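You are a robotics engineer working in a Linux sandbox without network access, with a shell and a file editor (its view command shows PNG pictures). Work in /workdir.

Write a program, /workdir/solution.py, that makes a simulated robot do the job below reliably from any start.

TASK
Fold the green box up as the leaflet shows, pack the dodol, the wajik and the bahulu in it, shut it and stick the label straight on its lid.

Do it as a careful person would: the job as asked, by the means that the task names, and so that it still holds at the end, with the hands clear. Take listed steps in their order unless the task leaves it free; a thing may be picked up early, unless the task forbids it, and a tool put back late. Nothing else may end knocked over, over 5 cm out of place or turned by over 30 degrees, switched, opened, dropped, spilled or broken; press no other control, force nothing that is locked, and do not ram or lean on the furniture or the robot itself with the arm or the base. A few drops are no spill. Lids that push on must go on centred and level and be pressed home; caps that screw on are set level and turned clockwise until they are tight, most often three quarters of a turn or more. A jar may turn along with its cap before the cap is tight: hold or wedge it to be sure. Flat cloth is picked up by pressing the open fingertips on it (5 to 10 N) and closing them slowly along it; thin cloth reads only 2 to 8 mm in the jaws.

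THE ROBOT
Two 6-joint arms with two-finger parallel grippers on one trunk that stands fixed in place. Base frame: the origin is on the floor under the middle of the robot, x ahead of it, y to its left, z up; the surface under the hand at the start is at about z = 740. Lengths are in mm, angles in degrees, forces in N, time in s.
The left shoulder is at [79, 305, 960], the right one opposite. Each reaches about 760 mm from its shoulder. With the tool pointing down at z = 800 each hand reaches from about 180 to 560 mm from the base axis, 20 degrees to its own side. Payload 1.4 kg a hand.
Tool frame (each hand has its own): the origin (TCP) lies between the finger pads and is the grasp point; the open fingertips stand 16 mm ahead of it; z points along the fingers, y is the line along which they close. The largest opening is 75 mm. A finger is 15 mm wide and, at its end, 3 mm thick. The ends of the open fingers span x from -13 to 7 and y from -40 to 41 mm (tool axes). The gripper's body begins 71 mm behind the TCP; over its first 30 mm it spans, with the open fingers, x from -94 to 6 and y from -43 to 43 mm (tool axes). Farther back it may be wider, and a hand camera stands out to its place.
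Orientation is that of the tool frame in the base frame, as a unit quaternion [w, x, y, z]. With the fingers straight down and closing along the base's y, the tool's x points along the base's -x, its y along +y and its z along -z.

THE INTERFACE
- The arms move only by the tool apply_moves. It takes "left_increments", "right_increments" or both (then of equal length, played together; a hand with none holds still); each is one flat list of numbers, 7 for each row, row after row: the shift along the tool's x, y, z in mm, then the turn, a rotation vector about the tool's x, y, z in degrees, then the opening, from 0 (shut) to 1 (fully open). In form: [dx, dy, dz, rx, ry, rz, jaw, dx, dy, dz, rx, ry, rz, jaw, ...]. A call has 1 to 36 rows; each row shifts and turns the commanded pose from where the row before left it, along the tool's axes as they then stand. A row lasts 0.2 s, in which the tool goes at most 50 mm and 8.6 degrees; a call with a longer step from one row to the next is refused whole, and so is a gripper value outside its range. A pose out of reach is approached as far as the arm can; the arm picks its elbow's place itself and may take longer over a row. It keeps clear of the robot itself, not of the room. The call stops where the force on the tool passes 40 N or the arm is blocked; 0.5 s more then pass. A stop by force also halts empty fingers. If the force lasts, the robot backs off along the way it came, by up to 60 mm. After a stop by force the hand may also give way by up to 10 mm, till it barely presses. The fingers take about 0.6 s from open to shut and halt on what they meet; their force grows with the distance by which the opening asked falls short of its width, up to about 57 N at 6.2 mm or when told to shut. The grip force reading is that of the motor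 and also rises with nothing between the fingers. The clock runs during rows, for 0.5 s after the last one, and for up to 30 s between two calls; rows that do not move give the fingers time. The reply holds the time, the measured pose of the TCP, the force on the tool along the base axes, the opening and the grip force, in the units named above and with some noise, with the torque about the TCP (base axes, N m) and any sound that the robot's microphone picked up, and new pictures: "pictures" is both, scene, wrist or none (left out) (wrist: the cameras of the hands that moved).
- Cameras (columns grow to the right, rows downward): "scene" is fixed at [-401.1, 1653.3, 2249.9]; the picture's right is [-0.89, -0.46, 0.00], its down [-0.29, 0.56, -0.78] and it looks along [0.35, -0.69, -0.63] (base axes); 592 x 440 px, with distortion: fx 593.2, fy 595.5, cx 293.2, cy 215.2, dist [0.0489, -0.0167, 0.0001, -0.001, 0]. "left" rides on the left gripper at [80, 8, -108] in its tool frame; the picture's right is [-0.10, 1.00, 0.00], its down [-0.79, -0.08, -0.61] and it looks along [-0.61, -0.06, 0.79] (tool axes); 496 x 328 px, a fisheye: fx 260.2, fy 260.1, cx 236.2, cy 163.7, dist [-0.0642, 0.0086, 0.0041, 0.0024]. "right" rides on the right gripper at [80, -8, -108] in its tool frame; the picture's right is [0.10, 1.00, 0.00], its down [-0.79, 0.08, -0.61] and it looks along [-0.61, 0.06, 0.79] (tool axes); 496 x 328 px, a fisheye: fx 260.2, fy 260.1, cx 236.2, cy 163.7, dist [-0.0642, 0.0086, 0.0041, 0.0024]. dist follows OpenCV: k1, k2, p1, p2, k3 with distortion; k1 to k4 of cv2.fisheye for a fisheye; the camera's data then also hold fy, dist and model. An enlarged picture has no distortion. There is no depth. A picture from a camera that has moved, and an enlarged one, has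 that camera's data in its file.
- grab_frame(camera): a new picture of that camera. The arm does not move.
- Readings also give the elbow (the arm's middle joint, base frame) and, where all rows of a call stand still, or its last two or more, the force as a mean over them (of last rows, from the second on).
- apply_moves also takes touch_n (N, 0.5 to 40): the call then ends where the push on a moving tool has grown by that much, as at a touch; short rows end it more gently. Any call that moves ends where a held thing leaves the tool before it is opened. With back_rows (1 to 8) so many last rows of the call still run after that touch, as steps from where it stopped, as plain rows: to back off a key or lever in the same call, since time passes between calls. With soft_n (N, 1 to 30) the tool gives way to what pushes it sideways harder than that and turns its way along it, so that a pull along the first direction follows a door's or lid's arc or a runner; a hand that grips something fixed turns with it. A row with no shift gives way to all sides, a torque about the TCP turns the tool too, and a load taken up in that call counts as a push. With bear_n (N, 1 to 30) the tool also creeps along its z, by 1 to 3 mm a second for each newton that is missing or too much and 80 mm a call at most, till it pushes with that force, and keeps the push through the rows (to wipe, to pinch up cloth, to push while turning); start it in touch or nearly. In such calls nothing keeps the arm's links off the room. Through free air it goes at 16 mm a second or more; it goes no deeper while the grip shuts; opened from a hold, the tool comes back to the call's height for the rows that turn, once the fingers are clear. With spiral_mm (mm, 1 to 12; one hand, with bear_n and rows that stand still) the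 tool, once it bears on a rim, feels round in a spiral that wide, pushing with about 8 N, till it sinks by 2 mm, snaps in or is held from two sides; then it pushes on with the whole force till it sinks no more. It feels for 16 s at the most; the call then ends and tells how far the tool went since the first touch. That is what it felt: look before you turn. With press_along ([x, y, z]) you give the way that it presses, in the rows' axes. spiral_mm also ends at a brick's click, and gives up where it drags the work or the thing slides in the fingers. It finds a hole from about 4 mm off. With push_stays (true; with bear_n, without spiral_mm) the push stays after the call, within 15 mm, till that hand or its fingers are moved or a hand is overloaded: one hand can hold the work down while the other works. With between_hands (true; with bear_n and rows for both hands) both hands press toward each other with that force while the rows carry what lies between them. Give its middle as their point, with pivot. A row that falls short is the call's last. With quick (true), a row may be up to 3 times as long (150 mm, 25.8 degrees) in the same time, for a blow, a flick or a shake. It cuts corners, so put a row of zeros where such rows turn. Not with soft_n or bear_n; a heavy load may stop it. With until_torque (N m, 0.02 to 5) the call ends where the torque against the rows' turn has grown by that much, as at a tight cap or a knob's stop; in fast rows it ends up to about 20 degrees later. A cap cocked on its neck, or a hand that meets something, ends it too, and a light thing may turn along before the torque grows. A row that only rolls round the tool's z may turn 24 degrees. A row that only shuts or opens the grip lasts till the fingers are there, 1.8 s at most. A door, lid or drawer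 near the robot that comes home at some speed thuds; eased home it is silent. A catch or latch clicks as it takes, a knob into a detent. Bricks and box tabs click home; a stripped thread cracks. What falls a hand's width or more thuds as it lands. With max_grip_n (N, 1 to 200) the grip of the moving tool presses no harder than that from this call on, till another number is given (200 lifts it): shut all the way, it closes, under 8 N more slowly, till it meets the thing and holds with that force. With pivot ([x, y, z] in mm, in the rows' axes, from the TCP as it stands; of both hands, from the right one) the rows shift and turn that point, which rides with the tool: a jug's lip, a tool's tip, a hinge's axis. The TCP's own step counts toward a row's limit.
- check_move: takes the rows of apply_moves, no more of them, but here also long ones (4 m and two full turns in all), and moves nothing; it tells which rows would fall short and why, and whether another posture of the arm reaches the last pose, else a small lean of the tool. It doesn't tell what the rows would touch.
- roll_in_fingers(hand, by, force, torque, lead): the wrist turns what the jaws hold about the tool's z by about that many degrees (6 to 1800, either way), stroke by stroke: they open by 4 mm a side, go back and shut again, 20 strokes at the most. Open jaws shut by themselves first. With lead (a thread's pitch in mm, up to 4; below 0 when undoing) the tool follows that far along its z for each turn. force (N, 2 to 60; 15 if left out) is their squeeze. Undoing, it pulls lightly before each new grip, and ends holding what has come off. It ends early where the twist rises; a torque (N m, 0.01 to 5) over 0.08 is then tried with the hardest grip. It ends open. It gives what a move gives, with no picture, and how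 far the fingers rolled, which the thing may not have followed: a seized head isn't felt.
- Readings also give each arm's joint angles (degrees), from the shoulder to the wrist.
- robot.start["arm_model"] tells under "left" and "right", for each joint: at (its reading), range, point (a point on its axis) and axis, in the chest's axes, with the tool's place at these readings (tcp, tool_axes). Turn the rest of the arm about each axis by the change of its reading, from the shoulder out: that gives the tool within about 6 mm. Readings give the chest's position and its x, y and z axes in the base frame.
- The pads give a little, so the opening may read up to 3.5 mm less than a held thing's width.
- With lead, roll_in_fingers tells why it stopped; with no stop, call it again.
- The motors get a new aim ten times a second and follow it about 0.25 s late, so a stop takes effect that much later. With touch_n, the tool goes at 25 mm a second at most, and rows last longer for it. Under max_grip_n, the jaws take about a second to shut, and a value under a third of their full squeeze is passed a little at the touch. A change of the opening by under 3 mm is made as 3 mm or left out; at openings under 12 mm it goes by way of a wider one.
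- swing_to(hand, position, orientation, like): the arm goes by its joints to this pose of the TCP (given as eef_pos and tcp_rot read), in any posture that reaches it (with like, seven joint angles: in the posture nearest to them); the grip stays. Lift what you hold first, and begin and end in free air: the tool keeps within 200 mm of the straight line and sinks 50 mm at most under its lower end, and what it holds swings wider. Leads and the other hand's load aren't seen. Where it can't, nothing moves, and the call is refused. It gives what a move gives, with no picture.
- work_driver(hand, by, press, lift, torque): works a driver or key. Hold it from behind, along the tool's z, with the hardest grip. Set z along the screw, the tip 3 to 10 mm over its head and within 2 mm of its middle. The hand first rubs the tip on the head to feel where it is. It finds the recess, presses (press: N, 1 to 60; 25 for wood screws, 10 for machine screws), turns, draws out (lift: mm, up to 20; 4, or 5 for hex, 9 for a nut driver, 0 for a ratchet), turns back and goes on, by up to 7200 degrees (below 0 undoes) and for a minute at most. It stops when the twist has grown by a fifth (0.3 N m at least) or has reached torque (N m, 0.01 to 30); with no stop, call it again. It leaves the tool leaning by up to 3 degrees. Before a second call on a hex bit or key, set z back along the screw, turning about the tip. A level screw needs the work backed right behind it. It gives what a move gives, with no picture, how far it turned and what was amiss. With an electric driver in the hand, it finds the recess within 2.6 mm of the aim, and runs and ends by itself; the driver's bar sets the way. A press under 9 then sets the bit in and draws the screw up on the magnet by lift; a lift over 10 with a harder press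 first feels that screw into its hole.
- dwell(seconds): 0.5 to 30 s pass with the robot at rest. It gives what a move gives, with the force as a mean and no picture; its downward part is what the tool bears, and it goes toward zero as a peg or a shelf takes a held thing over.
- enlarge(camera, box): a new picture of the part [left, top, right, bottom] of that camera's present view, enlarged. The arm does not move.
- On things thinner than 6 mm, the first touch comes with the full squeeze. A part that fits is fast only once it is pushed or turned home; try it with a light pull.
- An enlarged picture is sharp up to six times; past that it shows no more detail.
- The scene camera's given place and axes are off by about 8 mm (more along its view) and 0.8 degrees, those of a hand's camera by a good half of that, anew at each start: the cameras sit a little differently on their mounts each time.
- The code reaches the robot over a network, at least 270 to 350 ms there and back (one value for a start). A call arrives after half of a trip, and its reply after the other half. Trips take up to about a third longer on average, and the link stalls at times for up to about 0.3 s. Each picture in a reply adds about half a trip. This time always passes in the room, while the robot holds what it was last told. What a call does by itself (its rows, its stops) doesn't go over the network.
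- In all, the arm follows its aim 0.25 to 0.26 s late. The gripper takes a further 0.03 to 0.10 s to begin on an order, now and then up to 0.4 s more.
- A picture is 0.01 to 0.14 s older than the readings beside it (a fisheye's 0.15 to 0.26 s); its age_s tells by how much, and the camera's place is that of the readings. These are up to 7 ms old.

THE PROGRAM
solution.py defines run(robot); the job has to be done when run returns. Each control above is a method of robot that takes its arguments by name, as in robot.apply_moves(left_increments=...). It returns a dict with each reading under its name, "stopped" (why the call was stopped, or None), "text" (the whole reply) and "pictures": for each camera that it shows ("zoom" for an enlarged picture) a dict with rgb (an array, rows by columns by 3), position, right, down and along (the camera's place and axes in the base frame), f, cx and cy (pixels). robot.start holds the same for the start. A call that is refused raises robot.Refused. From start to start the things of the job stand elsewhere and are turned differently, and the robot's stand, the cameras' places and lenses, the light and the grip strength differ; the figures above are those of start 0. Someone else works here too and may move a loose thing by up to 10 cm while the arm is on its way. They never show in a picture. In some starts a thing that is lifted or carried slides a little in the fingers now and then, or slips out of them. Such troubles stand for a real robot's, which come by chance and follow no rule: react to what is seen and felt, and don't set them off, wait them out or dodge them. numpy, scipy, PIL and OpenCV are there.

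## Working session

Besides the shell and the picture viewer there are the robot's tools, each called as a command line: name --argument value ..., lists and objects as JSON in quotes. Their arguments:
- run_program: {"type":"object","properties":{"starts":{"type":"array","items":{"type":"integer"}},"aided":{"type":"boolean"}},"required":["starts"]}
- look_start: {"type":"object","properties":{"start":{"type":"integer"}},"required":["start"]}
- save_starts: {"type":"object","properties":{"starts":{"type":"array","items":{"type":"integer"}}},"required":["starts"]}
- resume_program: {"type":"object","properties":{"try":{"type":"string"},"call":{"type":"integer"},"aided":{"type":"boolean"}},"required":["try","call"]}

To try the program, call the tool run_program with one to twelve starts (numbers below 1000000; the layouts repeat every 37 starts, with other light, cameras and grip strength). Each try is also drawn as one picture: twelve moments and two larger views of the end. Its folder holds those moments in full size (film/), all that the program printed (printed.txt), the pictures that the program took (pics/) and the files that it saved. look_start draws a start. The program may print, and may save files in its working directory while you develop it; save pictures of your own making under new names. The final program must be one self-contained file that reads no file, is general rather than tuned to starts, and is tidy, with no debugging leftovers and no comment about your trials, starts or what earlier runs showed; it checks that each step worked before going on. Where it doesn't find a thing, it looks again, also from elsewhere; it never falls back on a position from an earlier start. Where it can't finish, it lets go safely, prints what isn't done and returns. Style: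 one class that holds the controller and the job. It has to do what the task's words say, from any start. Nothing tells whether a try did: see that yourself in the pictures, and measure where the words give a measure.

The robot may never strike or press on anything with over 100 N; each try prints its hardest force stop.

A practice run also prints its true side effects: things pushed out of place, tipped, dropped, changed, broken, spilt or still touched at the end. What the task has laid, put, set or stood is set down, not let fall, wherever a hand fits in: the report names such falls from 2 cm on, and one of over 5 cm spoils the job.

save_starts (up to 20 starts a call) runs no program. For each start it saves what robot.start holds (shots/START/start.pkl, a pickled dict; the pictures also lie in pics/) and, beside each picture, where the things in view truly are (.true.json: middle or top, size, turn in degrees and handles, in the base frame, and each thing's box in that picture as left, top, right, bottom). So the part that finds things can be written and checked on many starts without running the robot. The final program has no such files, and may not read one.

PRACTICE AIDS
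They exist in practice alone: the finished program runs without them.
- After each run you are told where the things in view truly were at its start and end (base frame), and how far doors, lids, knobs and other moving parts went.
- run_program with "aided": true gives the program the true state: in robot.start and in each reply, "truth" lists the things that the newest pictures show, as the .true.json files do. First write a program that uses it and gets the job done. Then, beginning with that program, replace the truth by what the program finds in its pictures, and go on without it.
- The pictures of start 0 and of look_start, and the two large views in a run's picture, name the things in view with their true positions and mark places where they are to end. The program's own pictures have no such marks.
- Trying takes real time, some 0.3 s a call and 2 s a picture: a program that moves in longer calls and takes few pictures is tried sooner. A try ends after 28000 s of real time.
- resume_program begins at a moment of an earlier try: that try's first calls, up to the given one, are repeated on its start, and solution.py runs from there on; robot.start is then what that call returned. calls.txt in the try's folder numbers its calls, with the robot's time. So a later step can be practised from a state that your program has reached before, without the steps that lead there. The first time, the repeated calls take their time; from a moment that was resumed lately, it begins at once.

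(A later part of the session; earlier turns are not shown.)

```bash
cd /workdir && cat src/30_plan.py; cat ex/dev.py ex/x2.py
```

```text
    # ---------------------------------------------------------------- choosing how to do a step

    def step(self, title, run, costs, touch=(), held=False, **phases):
        """A step in the box frame. Its waypoints hold one pose for each of its variants."""
        last = dict(force=np.zeros(3), at=np.zeros(3), angles={})
        for way in sum(phases.values(), []):
            way.update({k: v for k, v in last.items() if way.get(k) is None})
            last = {k: way[k] for k in ("goal", "jaw", "force", "at", "angles")}
        ways = sum(phases.values(), [])
        ways = ways[:1] + [b for a, b in zip(ways, ways[1:]) if b["goal"] is not a["goal"] or b["jaw"] != a["jaw"]]
        s = SimpleNamespace(title=title, run=run, phases=phases, touch=touch, held=held, holders=None, variety=2 + 4 * held,
                            after={}, disturbs=(), mishaps=(), needs=(), spots=None, hold=HOLD, held_from=0, lag=None,
                            goals=np.stack([way["goal"] for way in ways], 1),
                            slabs=[self.slabs(way["angles"]) for way in ways],
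                            jaws=np.tile([float(way["jaw"]) for way in ways], (len(costs), 1)),
                            forces=np.array([way["force"] for way in ways], float),
                            at=np.stack([np.broadcast_to(way["at"], (len(costs), 3)) for way in ways], 1))
        s.gaps = {h: np.min([self.gap(self.hand_balls(h, s.goals[:, k], s.jaws[:, k]), slabs, touch)
                             for k, slabs in enumerate(s.slabs)], 0) for h in HANDS}
        s.costs = {h: costs - np.minimum(s.gaps[h], 8) for h in HANDS}
        return s

    def holders(self, step):
        """The ways in which fingertips, shut or spread, can press the box to the table while a step is done."""
        if step.holders is None:
            spots = step.spots or [(x, y, 2 * HALF_CARD) for x in (-152, -120, -80, -45, -15, 15, 45, 80, 120, 152) for y in (-36, -16, 0, 16, 36)]
            grips = [(0, tilt, jaw) for tilt in (0, 14, -14, 27, -27) for jaw in (45, 70)] + [(0, 0, 0)]
            grips += [(tilt * sin(way), tilt * cos(way), 0) for tilt in (14, 27, 39) for way in range(0, 360, 45)]
            spot, roll, grip = choices(range(len(spots)), range(0, 360, 30), range(len(grips)))
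            places, tilts, jaws = np.array(spots)[spot], np.array(grips)[grip] * (1, 1, 0), np.array(grips)[grip, 2]
            at = np.c_[-6.3 * np.sign(tilts[:, 1].round()), 2.7 * np.sign(tilts[:, 0].round()), 0 * jaws]
            goals, on_top = placed(spin(Z, roll) @ spin(Y, 180) @ spin(tilts, -1.0), places, at), places[:, 2] > WALL
            span = abs(goals[:, :2, 1]) * jaws[:, None] / 2
            left, right = (86 if any(h + " outer" in slabs for slabs in step.slabs) else 155 for h in HANDS)
            good = ((places[:, :2] - span > (-left, -47)) & (places[:, :2] + span < (right, 47))).all(1)
            gaps = np.where(jaws == 0 if step.spots else good, 99.0, 0)
            slabs = {(name, slab[0].round().tobytes()): slab for s in step.slabs[::2] for name, slab in s.items()}
            for key in list(slabs)[::-1]:
                k = np.flatnonzero(gaps > 2)
                balls = self.hand_balls("left", shift(Z * 12 * on_top[k, None]) @ goals[k], jaws[k])
                gaps[k] = np.minimum(gaps[k], self.gap(balls, {key: slabs[key]}))
            good = gaps > 2
            costs = norm(tilts) / 5 * (1 + 2 * on_top) + 4 * on_top + abs(places[:, 1]) / 14 - np.minimum(gaps, 8)
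            step.holders = SimpleNamespace(
                variety=8, touch=(), lag=None, goals=np.stack([shift(0, 0, 40) @ goals, goals], 1)[good],
                slabs=[step.slabs[0], slabs], jaws=np.c_[jaws, jaws][good], forces=np.array([0 * Z, -step.hold * Z]),
                at=np.stack([at, at], 1)[good], gaps=dict.fromkeys(HANDS, gaps[good]), costs=dict.fromkeys(HANDS, costs[good]))
        return step.holders

    def variants(self, step, h, place, margin, count, bias=None):
        """Some of the variants of a step that a hand can do with the box at a place, the best first."""
        index = np.flatnonzero(step.gaps[h] > 0)
        for keys in ([0], [len(step.forces) // 2, -1], slice(None)):
            if not len(index):
                return []
            q, spare = self.motor_angles(h, place @ step.goals[index][:, keys])
            good = (spare.min(1) > 2 + margin / 2) & (abs(np.diff(q, axis=1)).max((1, 2), initial=0) < 200)
            index, q, spare = index[good], q[good], spare[good].min(1)
        costs = step.costs[h][index] - np.minimum(spare, 10)
        ranks = costs + self.random.uniform(0, step.variety, len(costs))
        if bias is not None:
            ranks += bias[index]
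        order, found = np.argsort(ranks), []
        for part in np.split(order, range(count, len(order), count))[:4]:
            if len(found) >= count / 2 or not len(part):
                break
            push = self.torques(self.arms[h], q[part], step.forces @ place[:3, :3].T, step.at[index[part]])
            body = self.body(h, q[part], step.jaws[index[part]], push)
            room = self.room(body, step.touch).min(1)
            if step.lag:
                room = np.minimum(room, step.lag - self.lag(self.arms[h], q[part], push).max(1))
            arm = carry(inv(place), body[:, :, 1, len(self.hand):])
            for k, slabs in enumerate(step.slabs):
                for frame, low, high in slabs.values():
                    room = np.minimum(room, box_distance(carry(inv(frame), arm[:, k]), low, high).min(1) - 42)
            found += [SimpleNamespace(step=step, hand=h, index=index[v], body=body[i], holder=None,
                                      cost=costs[v] - min(room[i], 15)) for i, v in enumerate(part) if room[i] > margin]
        return sorted(found, key=lambda job: job.cost)

    def arrange(self, step, place, margin=0):
        """The best way to do a step with the box at a place, or None. One of the steps that it needs must be possible too."""
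        jobs = []
        for h in HANDS:
            found = self.variants(step, h, place, margin, 12)[:12]
            if found and step.held:
                spots = self.holders(step).goals[:, 1]
                twists = np.array([abs(np.cross(step.goals[job.index, :, :3, 3] - spots[:, None, :3, 3], drag(step.forces))[..., 2]).max(1)
                                   for job in found])
                twists = np.maximum(twists - 3 * step.holders.jaws[:, 0] + 3 * abs(spots[:, 1, 3]) * (spots[:, 2, 3] < 20), 0)
                twists = twists / 25 + 199 * (twists > TWIST)
                middle = np.mean([job.body[:, 1, len(self.fingers):len(self.hand)] for job in found], (0, 1, 2))
                away = np.minimum(norm(carry(place @ spots, (-30, 0, -130)) - middle), 260)
                holders = [holder for bias in (twists.min(0) - away / 8, -away / 4)
                           for holder in self.variants(step.holders, OTHER[h], place, margin, 24, bias)[:24]]
                if not holders:
                    continue
                bodies = np.array([holder.body[1] for holder in holders])[:, None]
                for job, twist in zip(found, twists):
                    gaps = self.apart(job.body[step.held_from::3], bodies).min(1)
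                    costs = (np.array([holder.cost + twist[holder.index] for holder in holders])
                             - np.minimum(gaps, 15) + 199 * (gaps < margin))
                    job.holder, job.cost = holders[costs.argmin()], job.cost + costs.min()
                found = [job for job in found if job.cost < 110 and self.apart(job.body[step.held_from:, None], job.holder.body[:2]).min() > margin]
            jobs += found
        if jobs and step.needs and not any(self.arrange(later, place, margin + 3) for later in step.needs):
            return None
        return min(jobs, key=lambda job: job.cost, default=None)

    def prospects(self, step, places):
        """For many places of the box, the reach that the arms have to spare for a step at best."""
        best = np.full(len(places), -99.0)
        for h in HANDS:
            index = self.random.permutation(np.flatnonzero(step.gaps[h] > 0))[:30]
            k, v = choices(range(len(places)), index)
            spare, count = np.full(len(k), 99.0), len(step.forces)
            for key in (count * 2 // 3, 0, count // 2, count - 1):
                if len(k):
                    goals = places[k] @ step.goals[v, key]
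                    trunk = box_distance(carry(goals, self.hand[-8:, :3]), *PLATE).min(-1) - 45
                    spare = np.min([spare, self.motor_angles(h, goals)[1], trunk], 0)
                    k, v, spare = k[spare > 4], v[spare > 4], spare[spare > 4]
            np.maximum.at(best, k, spare)
        return np.minimum(best, np.max([self.prospects(later, places) for later in step.needs], 0)) if step.needs else best

    # ---------------------------------------------------------------- doing a step

    def approach(self, job):
        job.place, job.slip, job.holding = self.box, np.eye(4), False
        self.reach(job.hand, self.box @ job.step.goals[job.index, 0], job.step.jaws[job.index, 0], job.body)

    def begin(self, job):
        """Brings a hand to its step, with a last look at the box from where it is done."""
        h, planned, angles = job.hand, self.box, dict(self.angles)
        self.approach(job)
        view = self.shoot(h)
        fit = self.look(h, view=view)
        job.place = self.eye(view) @ inv(fit.eye) if fit else self.box
        if (norm(carry(job.place, self.edges.points) - carry(planned, self.edges.points)).max() > 25
                or any(abs(self.angles[name] - angles[name]) > 10 for name in job.step.after)):
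            raise Snag("the box is not as it was")
        self.touched = True

    def hold(self, job):
        """Presses the box to the table with the other hand, which may pinch a panel for that."""
        holder = job.holder
        holder.above, goal = self.box @ holder.step.goals[holder.index, :2]
        self.travel(holder.hand, holder.above, holder.step.jaws[holder.index, 0])
        ways = ([goal, to(rows=2), to(jaw=0, rows=4)] if holder.step.touch else
                [shift(0, 0, 7) @ goal, to(goal, force=-3 * Z, at=holder.step.at[holder.index, 1], rows=2)])
        self.move({holder.hand: ways + [to(force=-job.step.hold * Z, rows=2)]}, 15, max_grip_n=200)
        job.holding = True

    def play(self, job, phase, **options):
        """Does one phase of a step, or some waypoints. The holder pushes back, and a pinching hand keeps the box from turning about it."""
        ways = [dict(way, goal=job.place @ way["goal"][job.index] @ job.slip, force=job.place[:3, :3] @ way["force"],
                     at=np.broadcast_to(way["at"], (len(way["goal"]), 3))[job.index])
                for way in (job.step.phases[phase] if isinstance(phase, str) else phase)]
        plans = {job.hand: ways}
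        if job.holding:
            spot = self.arms[job.holder.hand].goal[:3, 3]
            for way in ways if "pinch" in job.step.phases else ():
                way["twist"] = 0.75 * np.cross(spot - way["goal"][:3, 3], way["force"])[2]
            plans[job.holder.hand] = [to(force=-job.step.hold * Z - drag(row[1][:3]) / 2)
                                      for row in self.expand(job.hand, ways, 14)]
        self.move(plans, 14, **options)

    def bend(self, job):
        """Plays the phases that bend creases, holding where told, and lets go."""
        for phase, seconds in job.step.holds.items():
            self.play(job, phase)
            if seconds:
                self.settle(job.hand, within=2.5)
                self.wait(seconds)
        self.play(job, "leave")
        self.end(job)

    def end(self, job):
        if job.holding:
            holder = job.holder
            self.move({holder.hand: [to(force=0 * Z, rows=2), to(jaw=holder.step.jaws[holder.index, 0], rows=2), holder.above]}, 20)

    def recover(self, snag):
        """Lets go after a step that went wrong and draws both hands back."""
        print("trying again:", snag)
        for h in HANDS:
            with suppress(Snag):
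                if not self.arms[h].load:
                    self.move({h: to(force=0 * Z, jaw=max(self.width(h), 30), rows=3)}, max_grip_n=200)
                    self.resync(h)
        for h in sorted(HANDS, key=lambda h: -self.arms[h].goal[2, 3]):
            a, other = self.arms[h], self.stance(OTHER[h])
            if a.load or (self.gap(self.stance(h)[1], self.box_slabs()) > 25 and a.goal[2, 3] > TABLE + 50):
                continue
            aside = unit((a.goal - self.arms[OTHER[h]].goal)[:3, 3] * (1, 1, 0))
            ways = np.array([a.goal @ shift(0, 0, -50), shift(0, 0, 45) @ a.goal @ shift(0, 0, -30), shift(0, 0, 60) @ a.goal,
                             shift(aside * 25 + Z * 55) @ a.goal])
            q, spare = self.motor_angles(h, ways)
            body = self.body(h, q, a.jaw)
            spare = np.min([spare, self.apart(body, other), self.room(body), 0 * spare], 0)
            with suppress(Snag):
                self.move({h: ways[spare.argmax()]}, 12)
        self.touched = True

    # ---------------------------------------------------------------- moving the box

    def box_room(self, places):
        """What the box has to spare from each thing about it and from the table's edge, at these places."""
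        poses = np.array(list(self.folded().values()))[self.edges.panel]
        points = (poses[:, :3, :3] @ self.edges.points[..., None])[..., 0] + poses[:, :3, 3]
        points = points[np.unique((points / 24).round(), axis=0, return_index=True)[1]]
        points = points[norm(np.maximum(abs(points[:, :2] - (0, 40)) - (70, 60), 0)) > 0].astype(np.float32)
        gaps = [box_distance(carry((inv(frame) @ places).astype(np.float32), points), *np.float32([low, high])).min(-1) - 12
                for frame, low, high in (*self.obstacles.values(), (np.eye(4), *PLATE))]
        floor = carry(places, np.c_[self.panels["floor"].outline, np.zeros(4)])
        weight = carry(places, points.mean(0))[..., 0]
        return np.stack([*gaps, floor[..., 0].min(-1) - self.table_edge - 5, weight - self.table_edge - 80], -1)

    def slide_map(self):
        """A grid of places for the box, how far it has to slide to each, and each one's predecessor on the way."""
        middle = np.array([0, 50 * cos(min(self.angles["back"], 90)), 0])
        x, y, yaw = *carry(self.box, middle)[:2], heading(self.box)
        axes = (x + 20 * np.arange(-((x - 200) // 20), 1 + max(540 - x, 0) // 20),
                y + 20 * np.arange(-(max(y + 180, 0) // 20), 1 + max(180 - y, 0) // 20), yaw + 8.0 * np.arange(-16, 17))
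        grid = np.stack(choices(*axes), -1)
        places, start = planar(*grid.T) @ shift(-middle), norm(grid - (x, y, yaw)).argmin()
        room = np.vstack([self.box_room(part) for part in np.array_split(places, 12)])
        free = np.flatnonzero((room >= np.minimum(room[start] - 2, 0)).all(1))
        room = room[free].min(1)
        i, j = cKDTree(grid[free] / (20, 20, 8)).query_pairs(1.8, output_type="ndarray").T
        lengths = norm((grid[free[i]] - grid[free[j]]) * (1, 1, 2)) * (1 + np.clip(12 - room[i], 0, 30) / 12)
        far, before = dijkstra(coo_matrix((lengths, (i, j)), (len(free),) * 2), False, np.searchsorted(free, start), True)
        return places[free], far + 3 * np.clip(15 - room, 0, 30), before

    def slide_job(self, grips, way):
        """The best of some grips with which a hand can take the box along a way, or along most of it."""
        jobs = []
        for job in grips:
            h, grip = job.hand, job.step.goals[job.index, -2]
            q, spare = self.motor_angles(h, np.stack([way, shift(0, 0, 55) @ way]) @ grip)
            body = self.body(h, q[0], 40)
            jumps = abs(np.diff(q[0], axis=0, prepend=q[0, :1])).max(1)
            count = np.cumprod((spare.min(0) > 3) & (jumps < 100) & (self.room(body) > 0)).sum()
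            if count > 1:
                jobs.append(SimpleNamespace(**{**vars(job), "body": np.concatenate([job.body, body[:count]]), "way": way[:count]}))
                if count == len(way):
                    break
        return max(jobs, key=lambda job: len(job.way), default=None)

    def shift_for(self, steps):
        """A job that slides the box to where some of these steps can be done, or toward such a place."""
        grips = sorted((job for step in self.handles() for h in HANDS for job in self.variants(step, h, self.box, 0, 30)),
                       key=lambda job: job.cost)
        if not grips:
            return None
        places, far, before = self.slide_map()
        some = np.flatnonzero(np.isfinite(far) & (before >= 0))
        some = some[np.argsort(self.random.exponential(1, len(some)) * (far[some] + 100) ** 2)[:260]]
        if not len(some):
            return None
        spare = np.array([self.prospects(step, places[some]) for step in steps])
        aims = np.array([next(iter(step.after), step.title) for step in steps])
        worth = sum(np.where(spare[aims == aim].max(0) > 4, 120 + 4 * np.minimum(spare[aims == aim].max(0), 20), 0) for aim in set(aims))
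        jobs, tries = [], 0
        for k in np.argsort(far[some] - worth):
            hopeful = [step for step, margin in zip(steps, spare[:, k]) if margin > 4]
            tries += len(hopeful)
            if any(self.arrange(step, places[some[k]], 5) for step in hopeful):
                path = [some[k]]
                while before[path[0]] >= 0:
                    path.insert(0, before[path[0]])
                job = self.slide_job(grips, places[path])
                if job and len(job.way) == len(path):
                    return job
                jobs += [(len(path) - 1.3 * len(job.way), job)] if job else []
            if len(jobs) > 5 or tries > 150:
                break
        return min(jobs, key=lambda pair: pair[0])[1] if jobs else None

    def slide(self, job):
        self.begin(job)
        self.pinch(job)
        grip = job.step.phases["pinch"][-1]["goal"][job.index] @ job.slip
        self.move({job.hand: [to(place @ grip, force=-1.5 * Z) for place in job.way[1:]] + [to(rows=2)]}, 16)
        job.place = job.way[-1]
        self.box_places.append(np.r_[job.place[:2, 3], heading(job.place)])
        self.adjust()
        self.play(job, "leave")

import os, pickle, re, time, traceback
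np.set_printoptions(precision=1, suppress=True, linewidth=220)
START = int(re.findall(r'start(\d+)', os.getcwd() + 'start0')[0])
OUT = open('out.txt', 'w', buffering=1)
def short(k): return ''.join(w[0] for w in k.split()) if ' ' in k else k
def say(*a): __import__('builtins').print(*a, file=OUT)
class Spy:
    def __init__(s, robot):
        s.r, s.start, s.n, s.truth, s.Refused = robot, robot.start, 0, {}, robot.Refused
        s.note(robot.start)
    def note(s, r):
        s.fresh = {t['name']: t for t in r.get('truth', [])}; s.truth.update(s.fresh); vars(s).setdefault('lately', set()).update(s.fresh)
        for k, v in r.items():
            if ('sound' in k or 'heard' in k or 'micro' in k): say('   SOUND', k, v)
            if 'out of reach' in k: say('   STOPPED', k, v)
        for l in r.get('text', '').split('\n'):
            if re.search('click|thud|sound|hear|microph|crack', l): say('   TEXT', l[:200]); s.clicks = vars(s).get('clicks', 0) + ('click' in l)
        if r.get('stopped'): say('   STOPPED', r['stopped'])
        return r
    def __getattr__(s, k):
        f = getattr(s.r, k)
        def g(**kw): s.n += 1; return s.note(f(**kw))
        return g
class Dev(Packer):
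    def __init__(s, robot):
        s.views = []; super().__init__(Spy(robot))
    def now(s, n): return s.robot.truth.get('green box ' + {'front': 'front wall', 'back': 'back wall', 'tuck': 'tuck flap'}.get(n, n.replace('inner', 'inner wall').replace('outer', 'outer wall').replace('top', 'wall top').replace('wing', 'lid wing')), {}).get('now', 0.0)
    def cheat(s):
        for n in list(s.panels)[1:]: s.angles[n] = s.now(n)
    def state(s, tag, *hs):
        o = f"[{s.robot.n}] {tag} t={s.reply['t']}"
        B = s.box
        for h in hs:
            M = s.where(h); o += f" | {h[0]} tip{carry(inv(B), M[:3, 3])} err{(M[:3, 3] - s.arms[h].goal[:3, 3]) @ B[:3, :3]} F{s.reply[h + '_wrist_force'] @ B[:3, :3]} w{s.width(h)} g{s.reply.get(h + '_gripper_force', 0):.0f}"
        tr = s.robot.fresh.values()
        say(o, *[f"B{t['centre'][0]:.0f},{t['centre'][1]:.0f},{t['centre'][2]:.0f},{t['yaw']:.0f},{t['tilt']}" for t in tr if t['name'] == 'green box'],
            *[''.join(w[0] for w in t['name'].split()[2:]) + '=%.1f' % t['now'] for t in sorted(tr, key=lambda t: t['name']) if 'now' in t and abs(t['now']) > .5])
    def look(s, h, view=None, guesses=({},)):
        view = view or s.shoot(h); t = time.time(); n = len(s.box_places)
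        a0, u0, b0 = dict(s.angles), dict(s.unsure), s.box_places[-1:]; f = super().look(h, view, guesses)
        s.views.append(dict(h=h, n=s.robot.n, reply={k: v for k, v in s.reply.items() if k not in ('pictures', 'text')}, camera=view.camera, q=view.q, truth=dict(s.robot.truth), angles=a0, unsure=u0, guesses=guesses, learnt={k: s.arms[k].learnt for k in HANDS}, box=b0, balls=view.balls, fit=f and dict(eye=f.eye, normal=f.normal, pull=f.pull), place=len(s.box_places) - 1))
        say(f"  look {h} [{s.robot.n}]", 'NONE' if f is None else f"hits {f.hits} {f.share:.2f} misfit {s.looks[-1].misfit:.0f} place {s.box_places[-1]} {'NEW' * (len(s.box_places) > n)} " + ' '.join(f'{short(k)}={v:.0f}({s.now(k):.0f})~{f.doubt[k]:.1f}' for k, v in f.angles.items() if abs(v - s.now(k)) > 3 or k in guesses[0]), f'{time.time() - t:.1f}s')
        return f
    def dump(s):
        pickle.dump(dict(views=s.views, start={k: v for k, v in s.robot.start.items()}, learnt={h: s.arms[h].learnt for h in HANDS}), open('log.pkl', 'wb'))
def run(robot):
    p = Dev(robot)
    try: experiment(p)
    except Exception: say(traceback.format_exc())
    p.dump()
def _begin(s, job):
    g = job.step.goals[job.index, 0]
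    say(f"=== {job.step.title} by {job.hand} t={s.reply['t']} cost {job.cost:.0f} along {g[:3, 2] * 10} box {s.box_places[-1]}", 'to %s' % np.r_[job.way[-1, :2, 3], heading(job.way[-1])] if hasattr(job, 'way') else ''); Packer.begin(s, job)
def _play(s, job, phase, scale=1.0, **o):
    Packer.play(s, job, phase, scale, **o); s.state(f'{phase} x{scale:.2f}', job.hand, *([job.holder.hand] if job.holder else []))
Dev.begin, Dev.play = _begin, _play
def _recover(s, e): say('SNAG', e); Packer.recover(s, e)
Dev.recover = _recover
def print(*a): pass
import glob
def _begin(s, job):
    c = vars(s).setdefault('count', {}); key = job.step.title
    if key.split()[0] in ('roll', 'raise', 'shut', 'lift', 'bend', 'push'): c[key] = c.get(key, 0) + (1 if key[:4] in 'roll shut' else .4)
    g = job.step.goals[job.index, 0]
    say(f"=== {job.step.title} by {job.hand} t={s.reply['t']} cost {job.cost:.0f} along {g[:3, 2] * 10} box {s.box_places[-1]}", 'to %s' % np.r_[job.way[-1, :2, 3], heading(job.way[-1])] if hasattr(job, 'way') else ''); Packer.begin(s, job)
def _play(s, job, phase, **o):
    Packer.play(s, job, phase, **o); phase = phase if isinstance(phase, str) else 'f%.0f' % phase[0]['force'][2]; s.state(phase, job.hand, *([job.holder.hand] if job.holding else []))
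    if re.search(SNAP, job.step.title + ':' + phase): zoom(s, s.where(job.hand)[:3, 3], job.step.title + ':' + phase)
def zoom(s, point, tag='', half=46):
    if SIM(s): return
    c = s.robot.start['pictures']['scene']; u, v = np.clip(project(c, carry(inv(camera_pose(c)), point)), 50, (540, 390))
    r = s.robot.enlarge(camera='scene', box=[int(u - half), int(v - half * .75), int(u + half), int(v + half * .75)])
    im = cv2.resize(r['pictures']['zoom']['rgb'][..., ::-1], (400, 300), interpolation=cv2.INTER_AREA); cv2.putText(im, f'{s.robot.n} {tag}', (4, 14), 0, .45, (0, 255, 255), 1); cv2.imwrite(f'z{s.robot.n:04d}.png', im)
Dev.begin, Dev.play = _begin, _play
SNAP = '^(roll|raise|bend|peel|lay|shut).*:(over|down|squeeze|leave|on|off|tuck|home)'
def _recover(s, e): say('SNAG', e); Packer.recover(s, e)
Dev.recover = _recover
def print(*a): pass
def SIM(p): return 'err' in vars(p.robot.r)
def _fit_mount(p, view):
    if not SIM(p): return Packer.fit_mount(p, view)
    h = view.hand; a = p.arms[h]
    a.mean[12:18] = a.learnt[12:18] = p.robot.r.err[h][12:18] + p.random.normal(0, 1, 6) * np.repeat((.08, .5), 3); a.weight[12:18, 12:18] = np.diag(np.repeat((.1, .6), 3) ** -2.)
Dev.fit_mount = _fit_mount
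def true_pose_of(p, name, z=TABLE):
    t = p.robot.truth[name]; return vars(p).get('offset', np.eye(4)) @ planar(*t['centre'][:2], t['yaw'], z)
def report_things(p):
    for name, (far, place) in [*p.things.items(), *((k, (0, p.box @ v)) for k, v in p.packed.items())]:
        key = {'feeder': 'label feeder'}.get(name, name)
        if key in p.robot.truth:
            d = inv(true_pose_of(p, key)) @ place; say(f'   thing {name} far {far:.0f} at {place[:2, 3]} {heading(place):.0f} off {d[:2, 3]} {wrap(2 * heading(d)) / 2:.1f}')
def start_up(p):
    p.get_bearings(); t = p.robot.truth['green box']; p.offset = p.box @ inv(planar(*t['centre'][:2], t['yaw']))
    say('edge', p.table_edge, 'offset', p.offset[:2, 3], heading(p.offset), 't', p.reply['t']); report_things(p)
def checkpoint(p, k):
    if SIM(p):
        v, p.views = p.views, []; log = p.robot.r.__dict__.pop('log', None)
        pickle.dump((p.__dict__ | dict(robot=None), p.robot.r, p.robot.n), open(f'ck{k}.pkl', 'wb')); p.views = v; p.robot.r.log = log
    else: pickle.dump((p.__dict__ | dict(robot=None, views=[]), p.robot.start, p.robot.truth, p.robot.n), open(f'ck{k}_call{p.robot.n}.pkl', 'wb')); p.dump()
def true_place(s):
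    M = true_pose_of(s, 'green box'); return np.r_[M[:2, 3], heading(M)]
def TN(n): return 'green box ' + {'front': 'front wall', 'back': 'back wall', 'tuck': 'tuck flap'}.get(n, n.replace('inner', 'inner wall').replace('outer', 'outer wall').replace('top', 'wall top').replace('wing', 'lid wing'))
def _inspect(s, h, after, *more):
    s.robot.lately = set(); ok = Packer.inspect(s, h, after, *more); off = wrap(s.box_places[-1] - true_place(s))
    fresh = [n for n in list(s.panels)[1:] if TN(n) in s.robot.lately]
    bad = {n: (round(s.angles[n]), round(s.now(n))) for n in fresh if 'top' not in n and abs(s.flap_angle(n) - s.now(n) - (s.now(n.replace('inner', 'top')) if 'inner' in n else 0)) > 9 + 5 * ('wing' in n or 'ear' in n)}
    if norm(off * (1, 1, 3)) > 12 and 'green box' in s.robot.lately: bad['place'] = off
    if bad or not ok: say('   INSPECT', ok, bad)
    if bad and CHEAT:
        s.angles.update({n: s.now(n) for n in fresh}); s.unsure = dict.fromkeys(s.unsure, 2.)
        if 'place' in bad: s.box_places.append(true_place(s)); s.adjust(); s.touched = True; s.look(h)
    return ok
CHEAT = True
def _anchor(s, h):
    a = s.read_pose(h); t = s.reply['t']; Packer.anchor(s, h); say('   ANCHOR', h, s.arms[h].adrift, six(inv(a) @ s.read_pose(h)), s.reply['t'] - t)
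Dev.anchor = _anchor
Dev.inspect = _inspect
def _persist(s, lack, one_try, tries):
    def f():
        s.k = vars(s).get('k', 0) + 1; checkpoint(s, s.k); say(f'steps {s.k} {lack}')
        if s.reply['t'] > LIMIT or s.k > STEPS or max([0, *vars(s).get('count', {}).values()]) > REPEAT: raise Over
        try: return one_try()
        except (Snag, Over): raise
        except Exception: say(traceback.format_exc()); s.errors = vars(s).get('errors', 0) + 1; raise Snag('error') if s.errors < 3 else Over
    Packer.persist(s, lack, f, tries)
Dev.persist = _persist
def stages(p):
    p.persist('fold', p.fold_tray, 75); say('TRAY DONE')
    for name in SWEETS: p.persist(name, lambda: p.pack(name), 12); report_things(p)
    p.persist('shut', p.shut_lid, 20); p.persist('label', p.stick_label, 5); say('ALL DONE')
def experiment(p, first=0):
    if not first: start_up(p); checkpoint(p, 0)
    try: stages(p)
    except (Over, Snag) as e: say('END', repr(e))
    p.state('end')
LIMIT, STEPS, REPEAT = 1700, 99, 1.9
def split(s, job, phase, **o):
    ways = job.step.phases[phase]
    for k, w in enumerate(ways): job.step.phases[f'{phase}{k}'] = [w]; s.play(job, f'{phase}{k}', **o)
```

```bash
cd /workdir && ls runs/037_start13/z05* runs/037_start13/z06* 2>/dev/null; cat mont.py; python3 mont.py v/z.png 4 1 runs/037_start13/z05{12,17,26,31,42,47,66,68,72,74,76}.png runs/037_start13/z059[1-9].png; ls runs/037_start13/pics | tail -50 | tr '\n' ' '
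```

```text
runs/037_start13/z0512.png
runs/037_start13/z0517.png
runs/037_start13/z0526.png
runs/037_start13/z0531.png
runs/037_start13/z0542.png
runs/037_start13/z0547.png
runs/037_start13/z0566.png
runs/037_start13/z0568.png
runs/037_start13/z0572.png
runs/037_start13/z0574.png
runs/037_start13/z0576.png
runs/037_start13/z0591.png
runs/037_start13/z0593.png
runs/037_start13/z0597.png
runs/037_start13/z0599.png
runs/037_start13/z0601.png
import sys, cv2, numpy as np
def mont(files, out, cols=2, scale=1.0, labels=None):
    ims=[cv2.imread(f) if isinstance(f,str) else f for f in files]
    ims=[cv2.resize(i,None,fx=scale,fy=scale,interpolation=cv2.INTER_CUBIC if scale>1 else cv2.INTER_AREA) for i in ims]
    h=max(i.shape[0] for i in ims); w=max(i.shape[1] for i in ims)
    rows=(len(ims)+cols-1)//cols
    M=np.zeros((rows*h,cols*w,3),np.uint8)
    for k,i in enumerate(ims):
        r,c=divmod(k,cols); i=i.copy()
        t=labels[k] if labels else (files[k].split('/')[-1] if isinstance(files[k],str) else str(k))
        cv2.putText(i,str(t),(4,14),0,0.45,(0,255,255),1,cv2.LINE_AA)
        M[r*h:r*h+i.shape[0],c*w:c*w+i.shape[1]]=i
    cv2.imwrite(out,M)
if __name__=='__main__':
    mont(sys.argv[4:],sys.argv[1],int(sys.argv[2]),float(sys.argv[3]))
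607_zoom.json 607_zoom.png 609_right.json 609_right.png 612_left.json 612_left.png 616_left.json 616_left.png 618_left.json 618_left.png 621_left.json 621_left.png 623_left.json 623_left.png 626_zoom.json 626_zoom.png 628_zoom.json 628_zoom.png 632_zoom.json 632_zoom.png 634_zoom.json 634_zoom.png 637_zoom.json 637_zoom.png 638_left.json 638_left.png 640_left.json 640_left.png 642_right.json 642_right.png 644_left.json 644_left.png 647_left.json 647_left.png 652_zoom.json 652_zoom.png 654_zoom.json 654_zoom.png 658_zoom.json 658_zoom.png 660_zoom.json 660_zoom.png 662_zoom.json 662_zoom.png 663_left.json 663_left.png 665_left.json 665_left.png 667_right.json 667_right.png 
```

View /workdir/v/z.png

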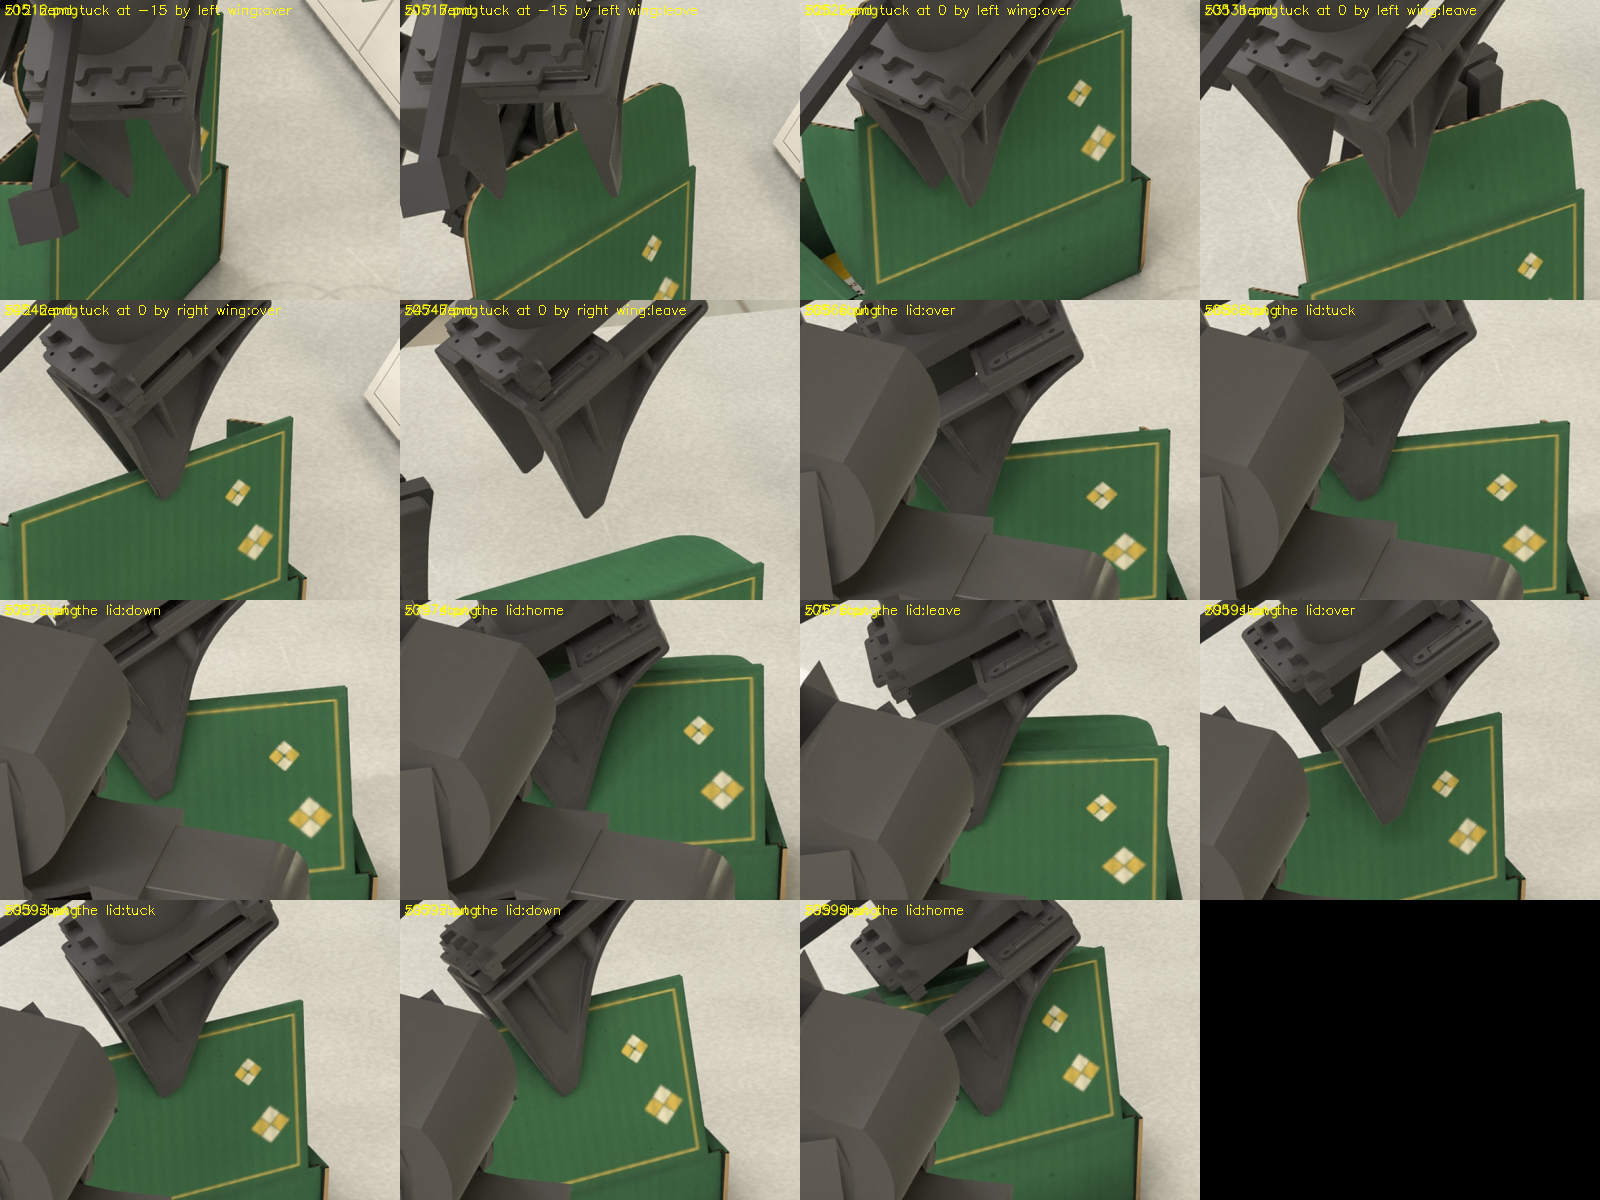

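```bash
cd /workdir && cp solution.py /tmp/sol_x9.py
cat > solution.py <<'EOF'
import time
def run(robot):
    print('begin', time.time())
    robot.dwell(seconds=8)
    print('end', time.time())
EOF
```

```text
(no output)
```

resume_program --try "028_start13" --call 234 --aided true

```text
start 13: the program ran to its end; ended at 788 s after 1 calls; force stops 0; side effects: none; picture: runs/038_start13/film.png
truly, at the start (base frame, mm): green box middle [419.0, 20.0, 741.0], turned 156.0 degrees; dodol middle [578.0, 381.0, 749.0], turned 107.0 degrees; green box inside top [417.0, 17.0, 743.0], turned 156.0 degrees; wajik middle [562.0, 247.0, 749.0], turned 161.0 degrees; bahulu middle [400.0, 222.0, 749.0], turned 97.0 degrees; label middle [435.0, -444.0, 815.0], turned -57.0 degrees; green box lid middle [351.0, -135.0, 741.0], turned to -0.0 degrees (shut 90.0, open 0.0); green box right lid wing middle [250.0, -91.0, 741.0], turned to 0.0 degrees (shut 90.0, open 0.0); green box back wall middle [384.0, -58.0, 741.0], turned to -0.0 degrees (shut 90.0, open 0.0); green box tuck flap middle [319.0, -209.0, 741.0], turned to -0.0 degrees (shut 90.0, open 0.0); green box right back ear middle [276.0, -9.0, 741.0], turned to 0.0 degrees (shut 90.0, open 0.0); green box right front ear middle [344.0, 145.0, 741.0], turned to -0.0 degrees (shut 90.0, open 0.0); green box left lid wing middle [452.0, -179.0, 741.0], turned to 0.0 degrees (shut 90.0, open 0.0); green box front wall middle [453.0, 98.0, 741.0], turned to 0.0 degrees (shut 90.0, open 0.0); green box left back ear middle [494.0, -104.0, 741.0], turned to 0.0 degrees (shut 90.0, open 0.0); green box right outer wall middle [300.0, 72.0, 741.0], turned to -0.0 degrees (shut 90.0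, open 0.0)
truly, at the end (base frame, mm): green box middle [464.0, -62.0, 742.0], turned -103.0 degrees; dodol middle [578.0, 381.0, 749.0], turned 107.0 degrees; green box inside top [468.0, -63.0, 743.0], turned -103.0 degrees; wajik middle [562.0, 247.0, 749.0], turned 161.0 degrees; bahulu middle [400.0, 222.0, 749.0], turned 97.0 degrees; label middle [435.0, -444.0, 815.0], turned -57.0 degrees; green box right wall top middle [426.0, -223.0, 742.0], turned to 0.6 degrees (shut 90.0, open 0.0); green box right outer wall middle [434.0, -189.0, 741.0], turned to -0.0 degrees (shut 90.0, open 0.0); green box right front ear middle [402.0, -152.0, 777.0], turned to 75.6 degrees (shut 90.0, open 0.0); green box left inner wall middle [494.0, 70.0, 825.0], turned to 53.7 degrees (shut 90.0, open 0.0); green box right inner wall middle [419.0, -253.0, 755.0], turned to 25.9 degrees (shut 90.0, open 0.0); green box right back ear middle [479.0, -172.0, 776.0], turned to 67.9 degrees (shut 90.0, open 0.0); green box left wall top middle [496.0, 75.0, 792.0], turned to 0.5 degrees (shut 90.0, open 0.0); green box left lid wing middle [568.0, 27.0, 854.0], turned to 0.6 degrees (shut 90.0, open 0.0); green box left front ear middle [448.0, 45.0, 777.0], turned to 74.2 degrees (shut 90.0, open 0.0); green box left outer wall middle [490.0, 54.0, 766.0], turned to 49.7 degrees (shut 90.0, open 0.0)
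truly, parts that move: green box lid turns from 90 (shut) to 0 (open) degrees: -0 at the start, -0 to -0 on the way, -0 at the end; green box right lid wing turns from 90 (shut) to 0 (open) degrees: 0 at the start, 0 to 0 on the way, 0 at the end; green box back wall turns from 90 (shut) to 0 (open) degrees: -0 at the start, -0 to -0 on the way, -0 at the end; green box tuck flap turns from 90 (shut) to 0 (open) degrees: -0 at the start, -0 to -0 on the way, -0 at the end; green box right back ear turns from 90 (shut) to 0 (open) degrees: 0 at the start, 0 to 67.9 on the way, 67.9 at the end; green box right front ear turns from 90 (shut) to 0 (open) degrees: -0 at the start, -0 to 75.6 on the way, 75.6 at the end; green box left lid wing turns from 90 (shut) to 0 (open) degrees: 0 at the start, 0 to 0.6 on the way, 0.6 at the end; green box front wall turns from 90 (shut) to 0 (open) degrees: 0 at the start, 0 to 0 on the way, 0 at the end
begin 1798508145.502579
end 1798508167.3073757
```

run_program --starts '[13]' --aided true

```text
start 13: the program ran to its end; ended at 9 s after 1 calls; force stops 0; side effects: none; picture: runs/039_start13/film.png
truly, at the start (base frame, mm): green box middle [419.0, 20.0, 741.0], turned 156.0 degrees; dodol middle [578.0, 381.0, 749.0], turned 107.0 degrees; green box inside top [417.0, 17.0, 743.0], turned 156.0 degrees; wajik middle [562.0, 247.0, 749.0], turned 161.0 degrees; bahulu middle [400.0, 222.0, 749.0], turned 97.0 degrees; label middle [435.0, -444.0, 815.0], turned -57.0 degrees; green box lid middle [351.0, -135.0, 741.0], turned to -0.0 degrees (shut 90.0, open 0.0); green box right lid wing middle [250.0, -91.0, 741.0], turned to 0.0 degrees (shut 90.0, open 0.0); green box back wall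 middle [384.0, -58.0, 741.0], turned to -0.0 degrees (shut 90.0, open 0.0); green box tuck flap middle [319.0, -209.0, 741.0], turned to -0.0 degrees (shut 90.0, open 0.0); green box right back ear middle [276.0, -9.0, 741.0], turned to 0.0 degrees (shut 90.0, open 0.0); green box right front ear middle [344.0, 145.0, 741.0], turned to -0.0 degrees (shut 90.0, open 0.0); green box left lid wing middle [452.0, -179.0, 741.0], turned to 0.0 degrees (shut 90.0, open 0.0); green box front wall middle [453.0, 98.0, 741.0], turned to 0.0 degrees (shut 90.0, open 0.0); green box left back ear middle [494.0, -104.0, 741.0], turned to 0.0 degrees (shut 90.0, open 0.0); green box right outer wall middle [300.0, 72.0, 741.0], turned to -0.0 degrees (shut 90.0, open 0.0)
truly, at the end (base frame, mm): green box middle [419.0, 20.0, 741.0], turned 156.0 degrees; dodol middle [578.0, 381.0, 749.0], turned 107.0 degrees; green box inside top [417.0, 17.0, 743.0], turned 156.0 degrees; wajik middle [562.0, 247.0, 749.0], turned 161.0 degrees; bahulu middle [400.0, 222.0, 749.0], turned 97.0 degrees; label middle [435.0, -444.0, 815.0], turned -57.0 degrees; green box lid middle [351.0, -135.0, 741.0], turned to -0.0 degrees (shut 90.0, open 0.0); green box right lid wing middle [250.0, -91.0, 741.0], turned to 0.0 degrees (shut 90.0, open 0.0); green box back wall middle [384.0, -58.0, 741.0], turned to -0.0 degrees (shut 90.0, open 0.0); green box tuck flap middle [319.0, -209.0, 741.0], turned to -0.0 degrees (shut 90.0, open 0.0); green box right back ear middle [276.0, -9.0, 741.0], turned to 0.0 degrees (shut 90.0, open 0.0); green box right front ear middle [344.0, 145.0, 741.0], turned to -0.0 degrees (shut 90.0, open 0.0); green box left lid wing middle [452.0, -179.0, 741.0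], turned to 0.0 degrees (shut 90.0, open 0.0); green box front wall middle [453.0, 98.0, 741.0], turned to 0.0 degrees (shut 90.0, open 0.0); green box left back ear middle [494.0, -104.0, 741.0], turned to 0.0 degrees (shut 90.0, open 0.0); green box right outer wall middle [300.0, 72.0, 741.0], turned to -0.0 degrees (shut 90.0, open 0.0)
truly, parts that move: green box lid turns from 90 (shut) to 0 (open) degrees: -0 at the start, -0 to -0 on the way, -0 at the end; green box right lid wing turns from 90 (shut) to 0 (open) degrees: 0 at the start, 0 to 0 on the way, 0 at the end; green box back wall turns from 90 (shut) to 0 (open) degrees: -0 at the start, -0 to -0 on the way, -0 at the end; green box tuck flap turns from 90 (shut) to 0 (open) degrees: -0 at the start, -0 to -0 on the way, -0 at the end; green box right back ear turns from 90 (shut) to 0 (open) degrees: 0 at the start, 0 to 0 on the way, 0 at the end; green box right front ear turns from 90 (shut) to 0 (open) degrees: -0 at the start, -0 to -0 on the way, -0 at the end; green box left lid wing turns from 90 (shut) to 0 (open) degrees: 0 at the start, 0 to 0 on the way, 0 at the end; green box front wall turns from 90 (shut) to 0 (open) degrees: 0 at the start, 0 to 0 on the way, 0 at the end
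begin 1798508256.353221
end 1798508273.7779481
```

```bash
cd /workdir; cat runs/03[89]*/printed.txt; cp /tmp/sol_x9.py solution.py
```

```text
begin 1798508145.502579
end 1798508167.3073757
begin 1798508256.353221
end 1798508273.7779481
```

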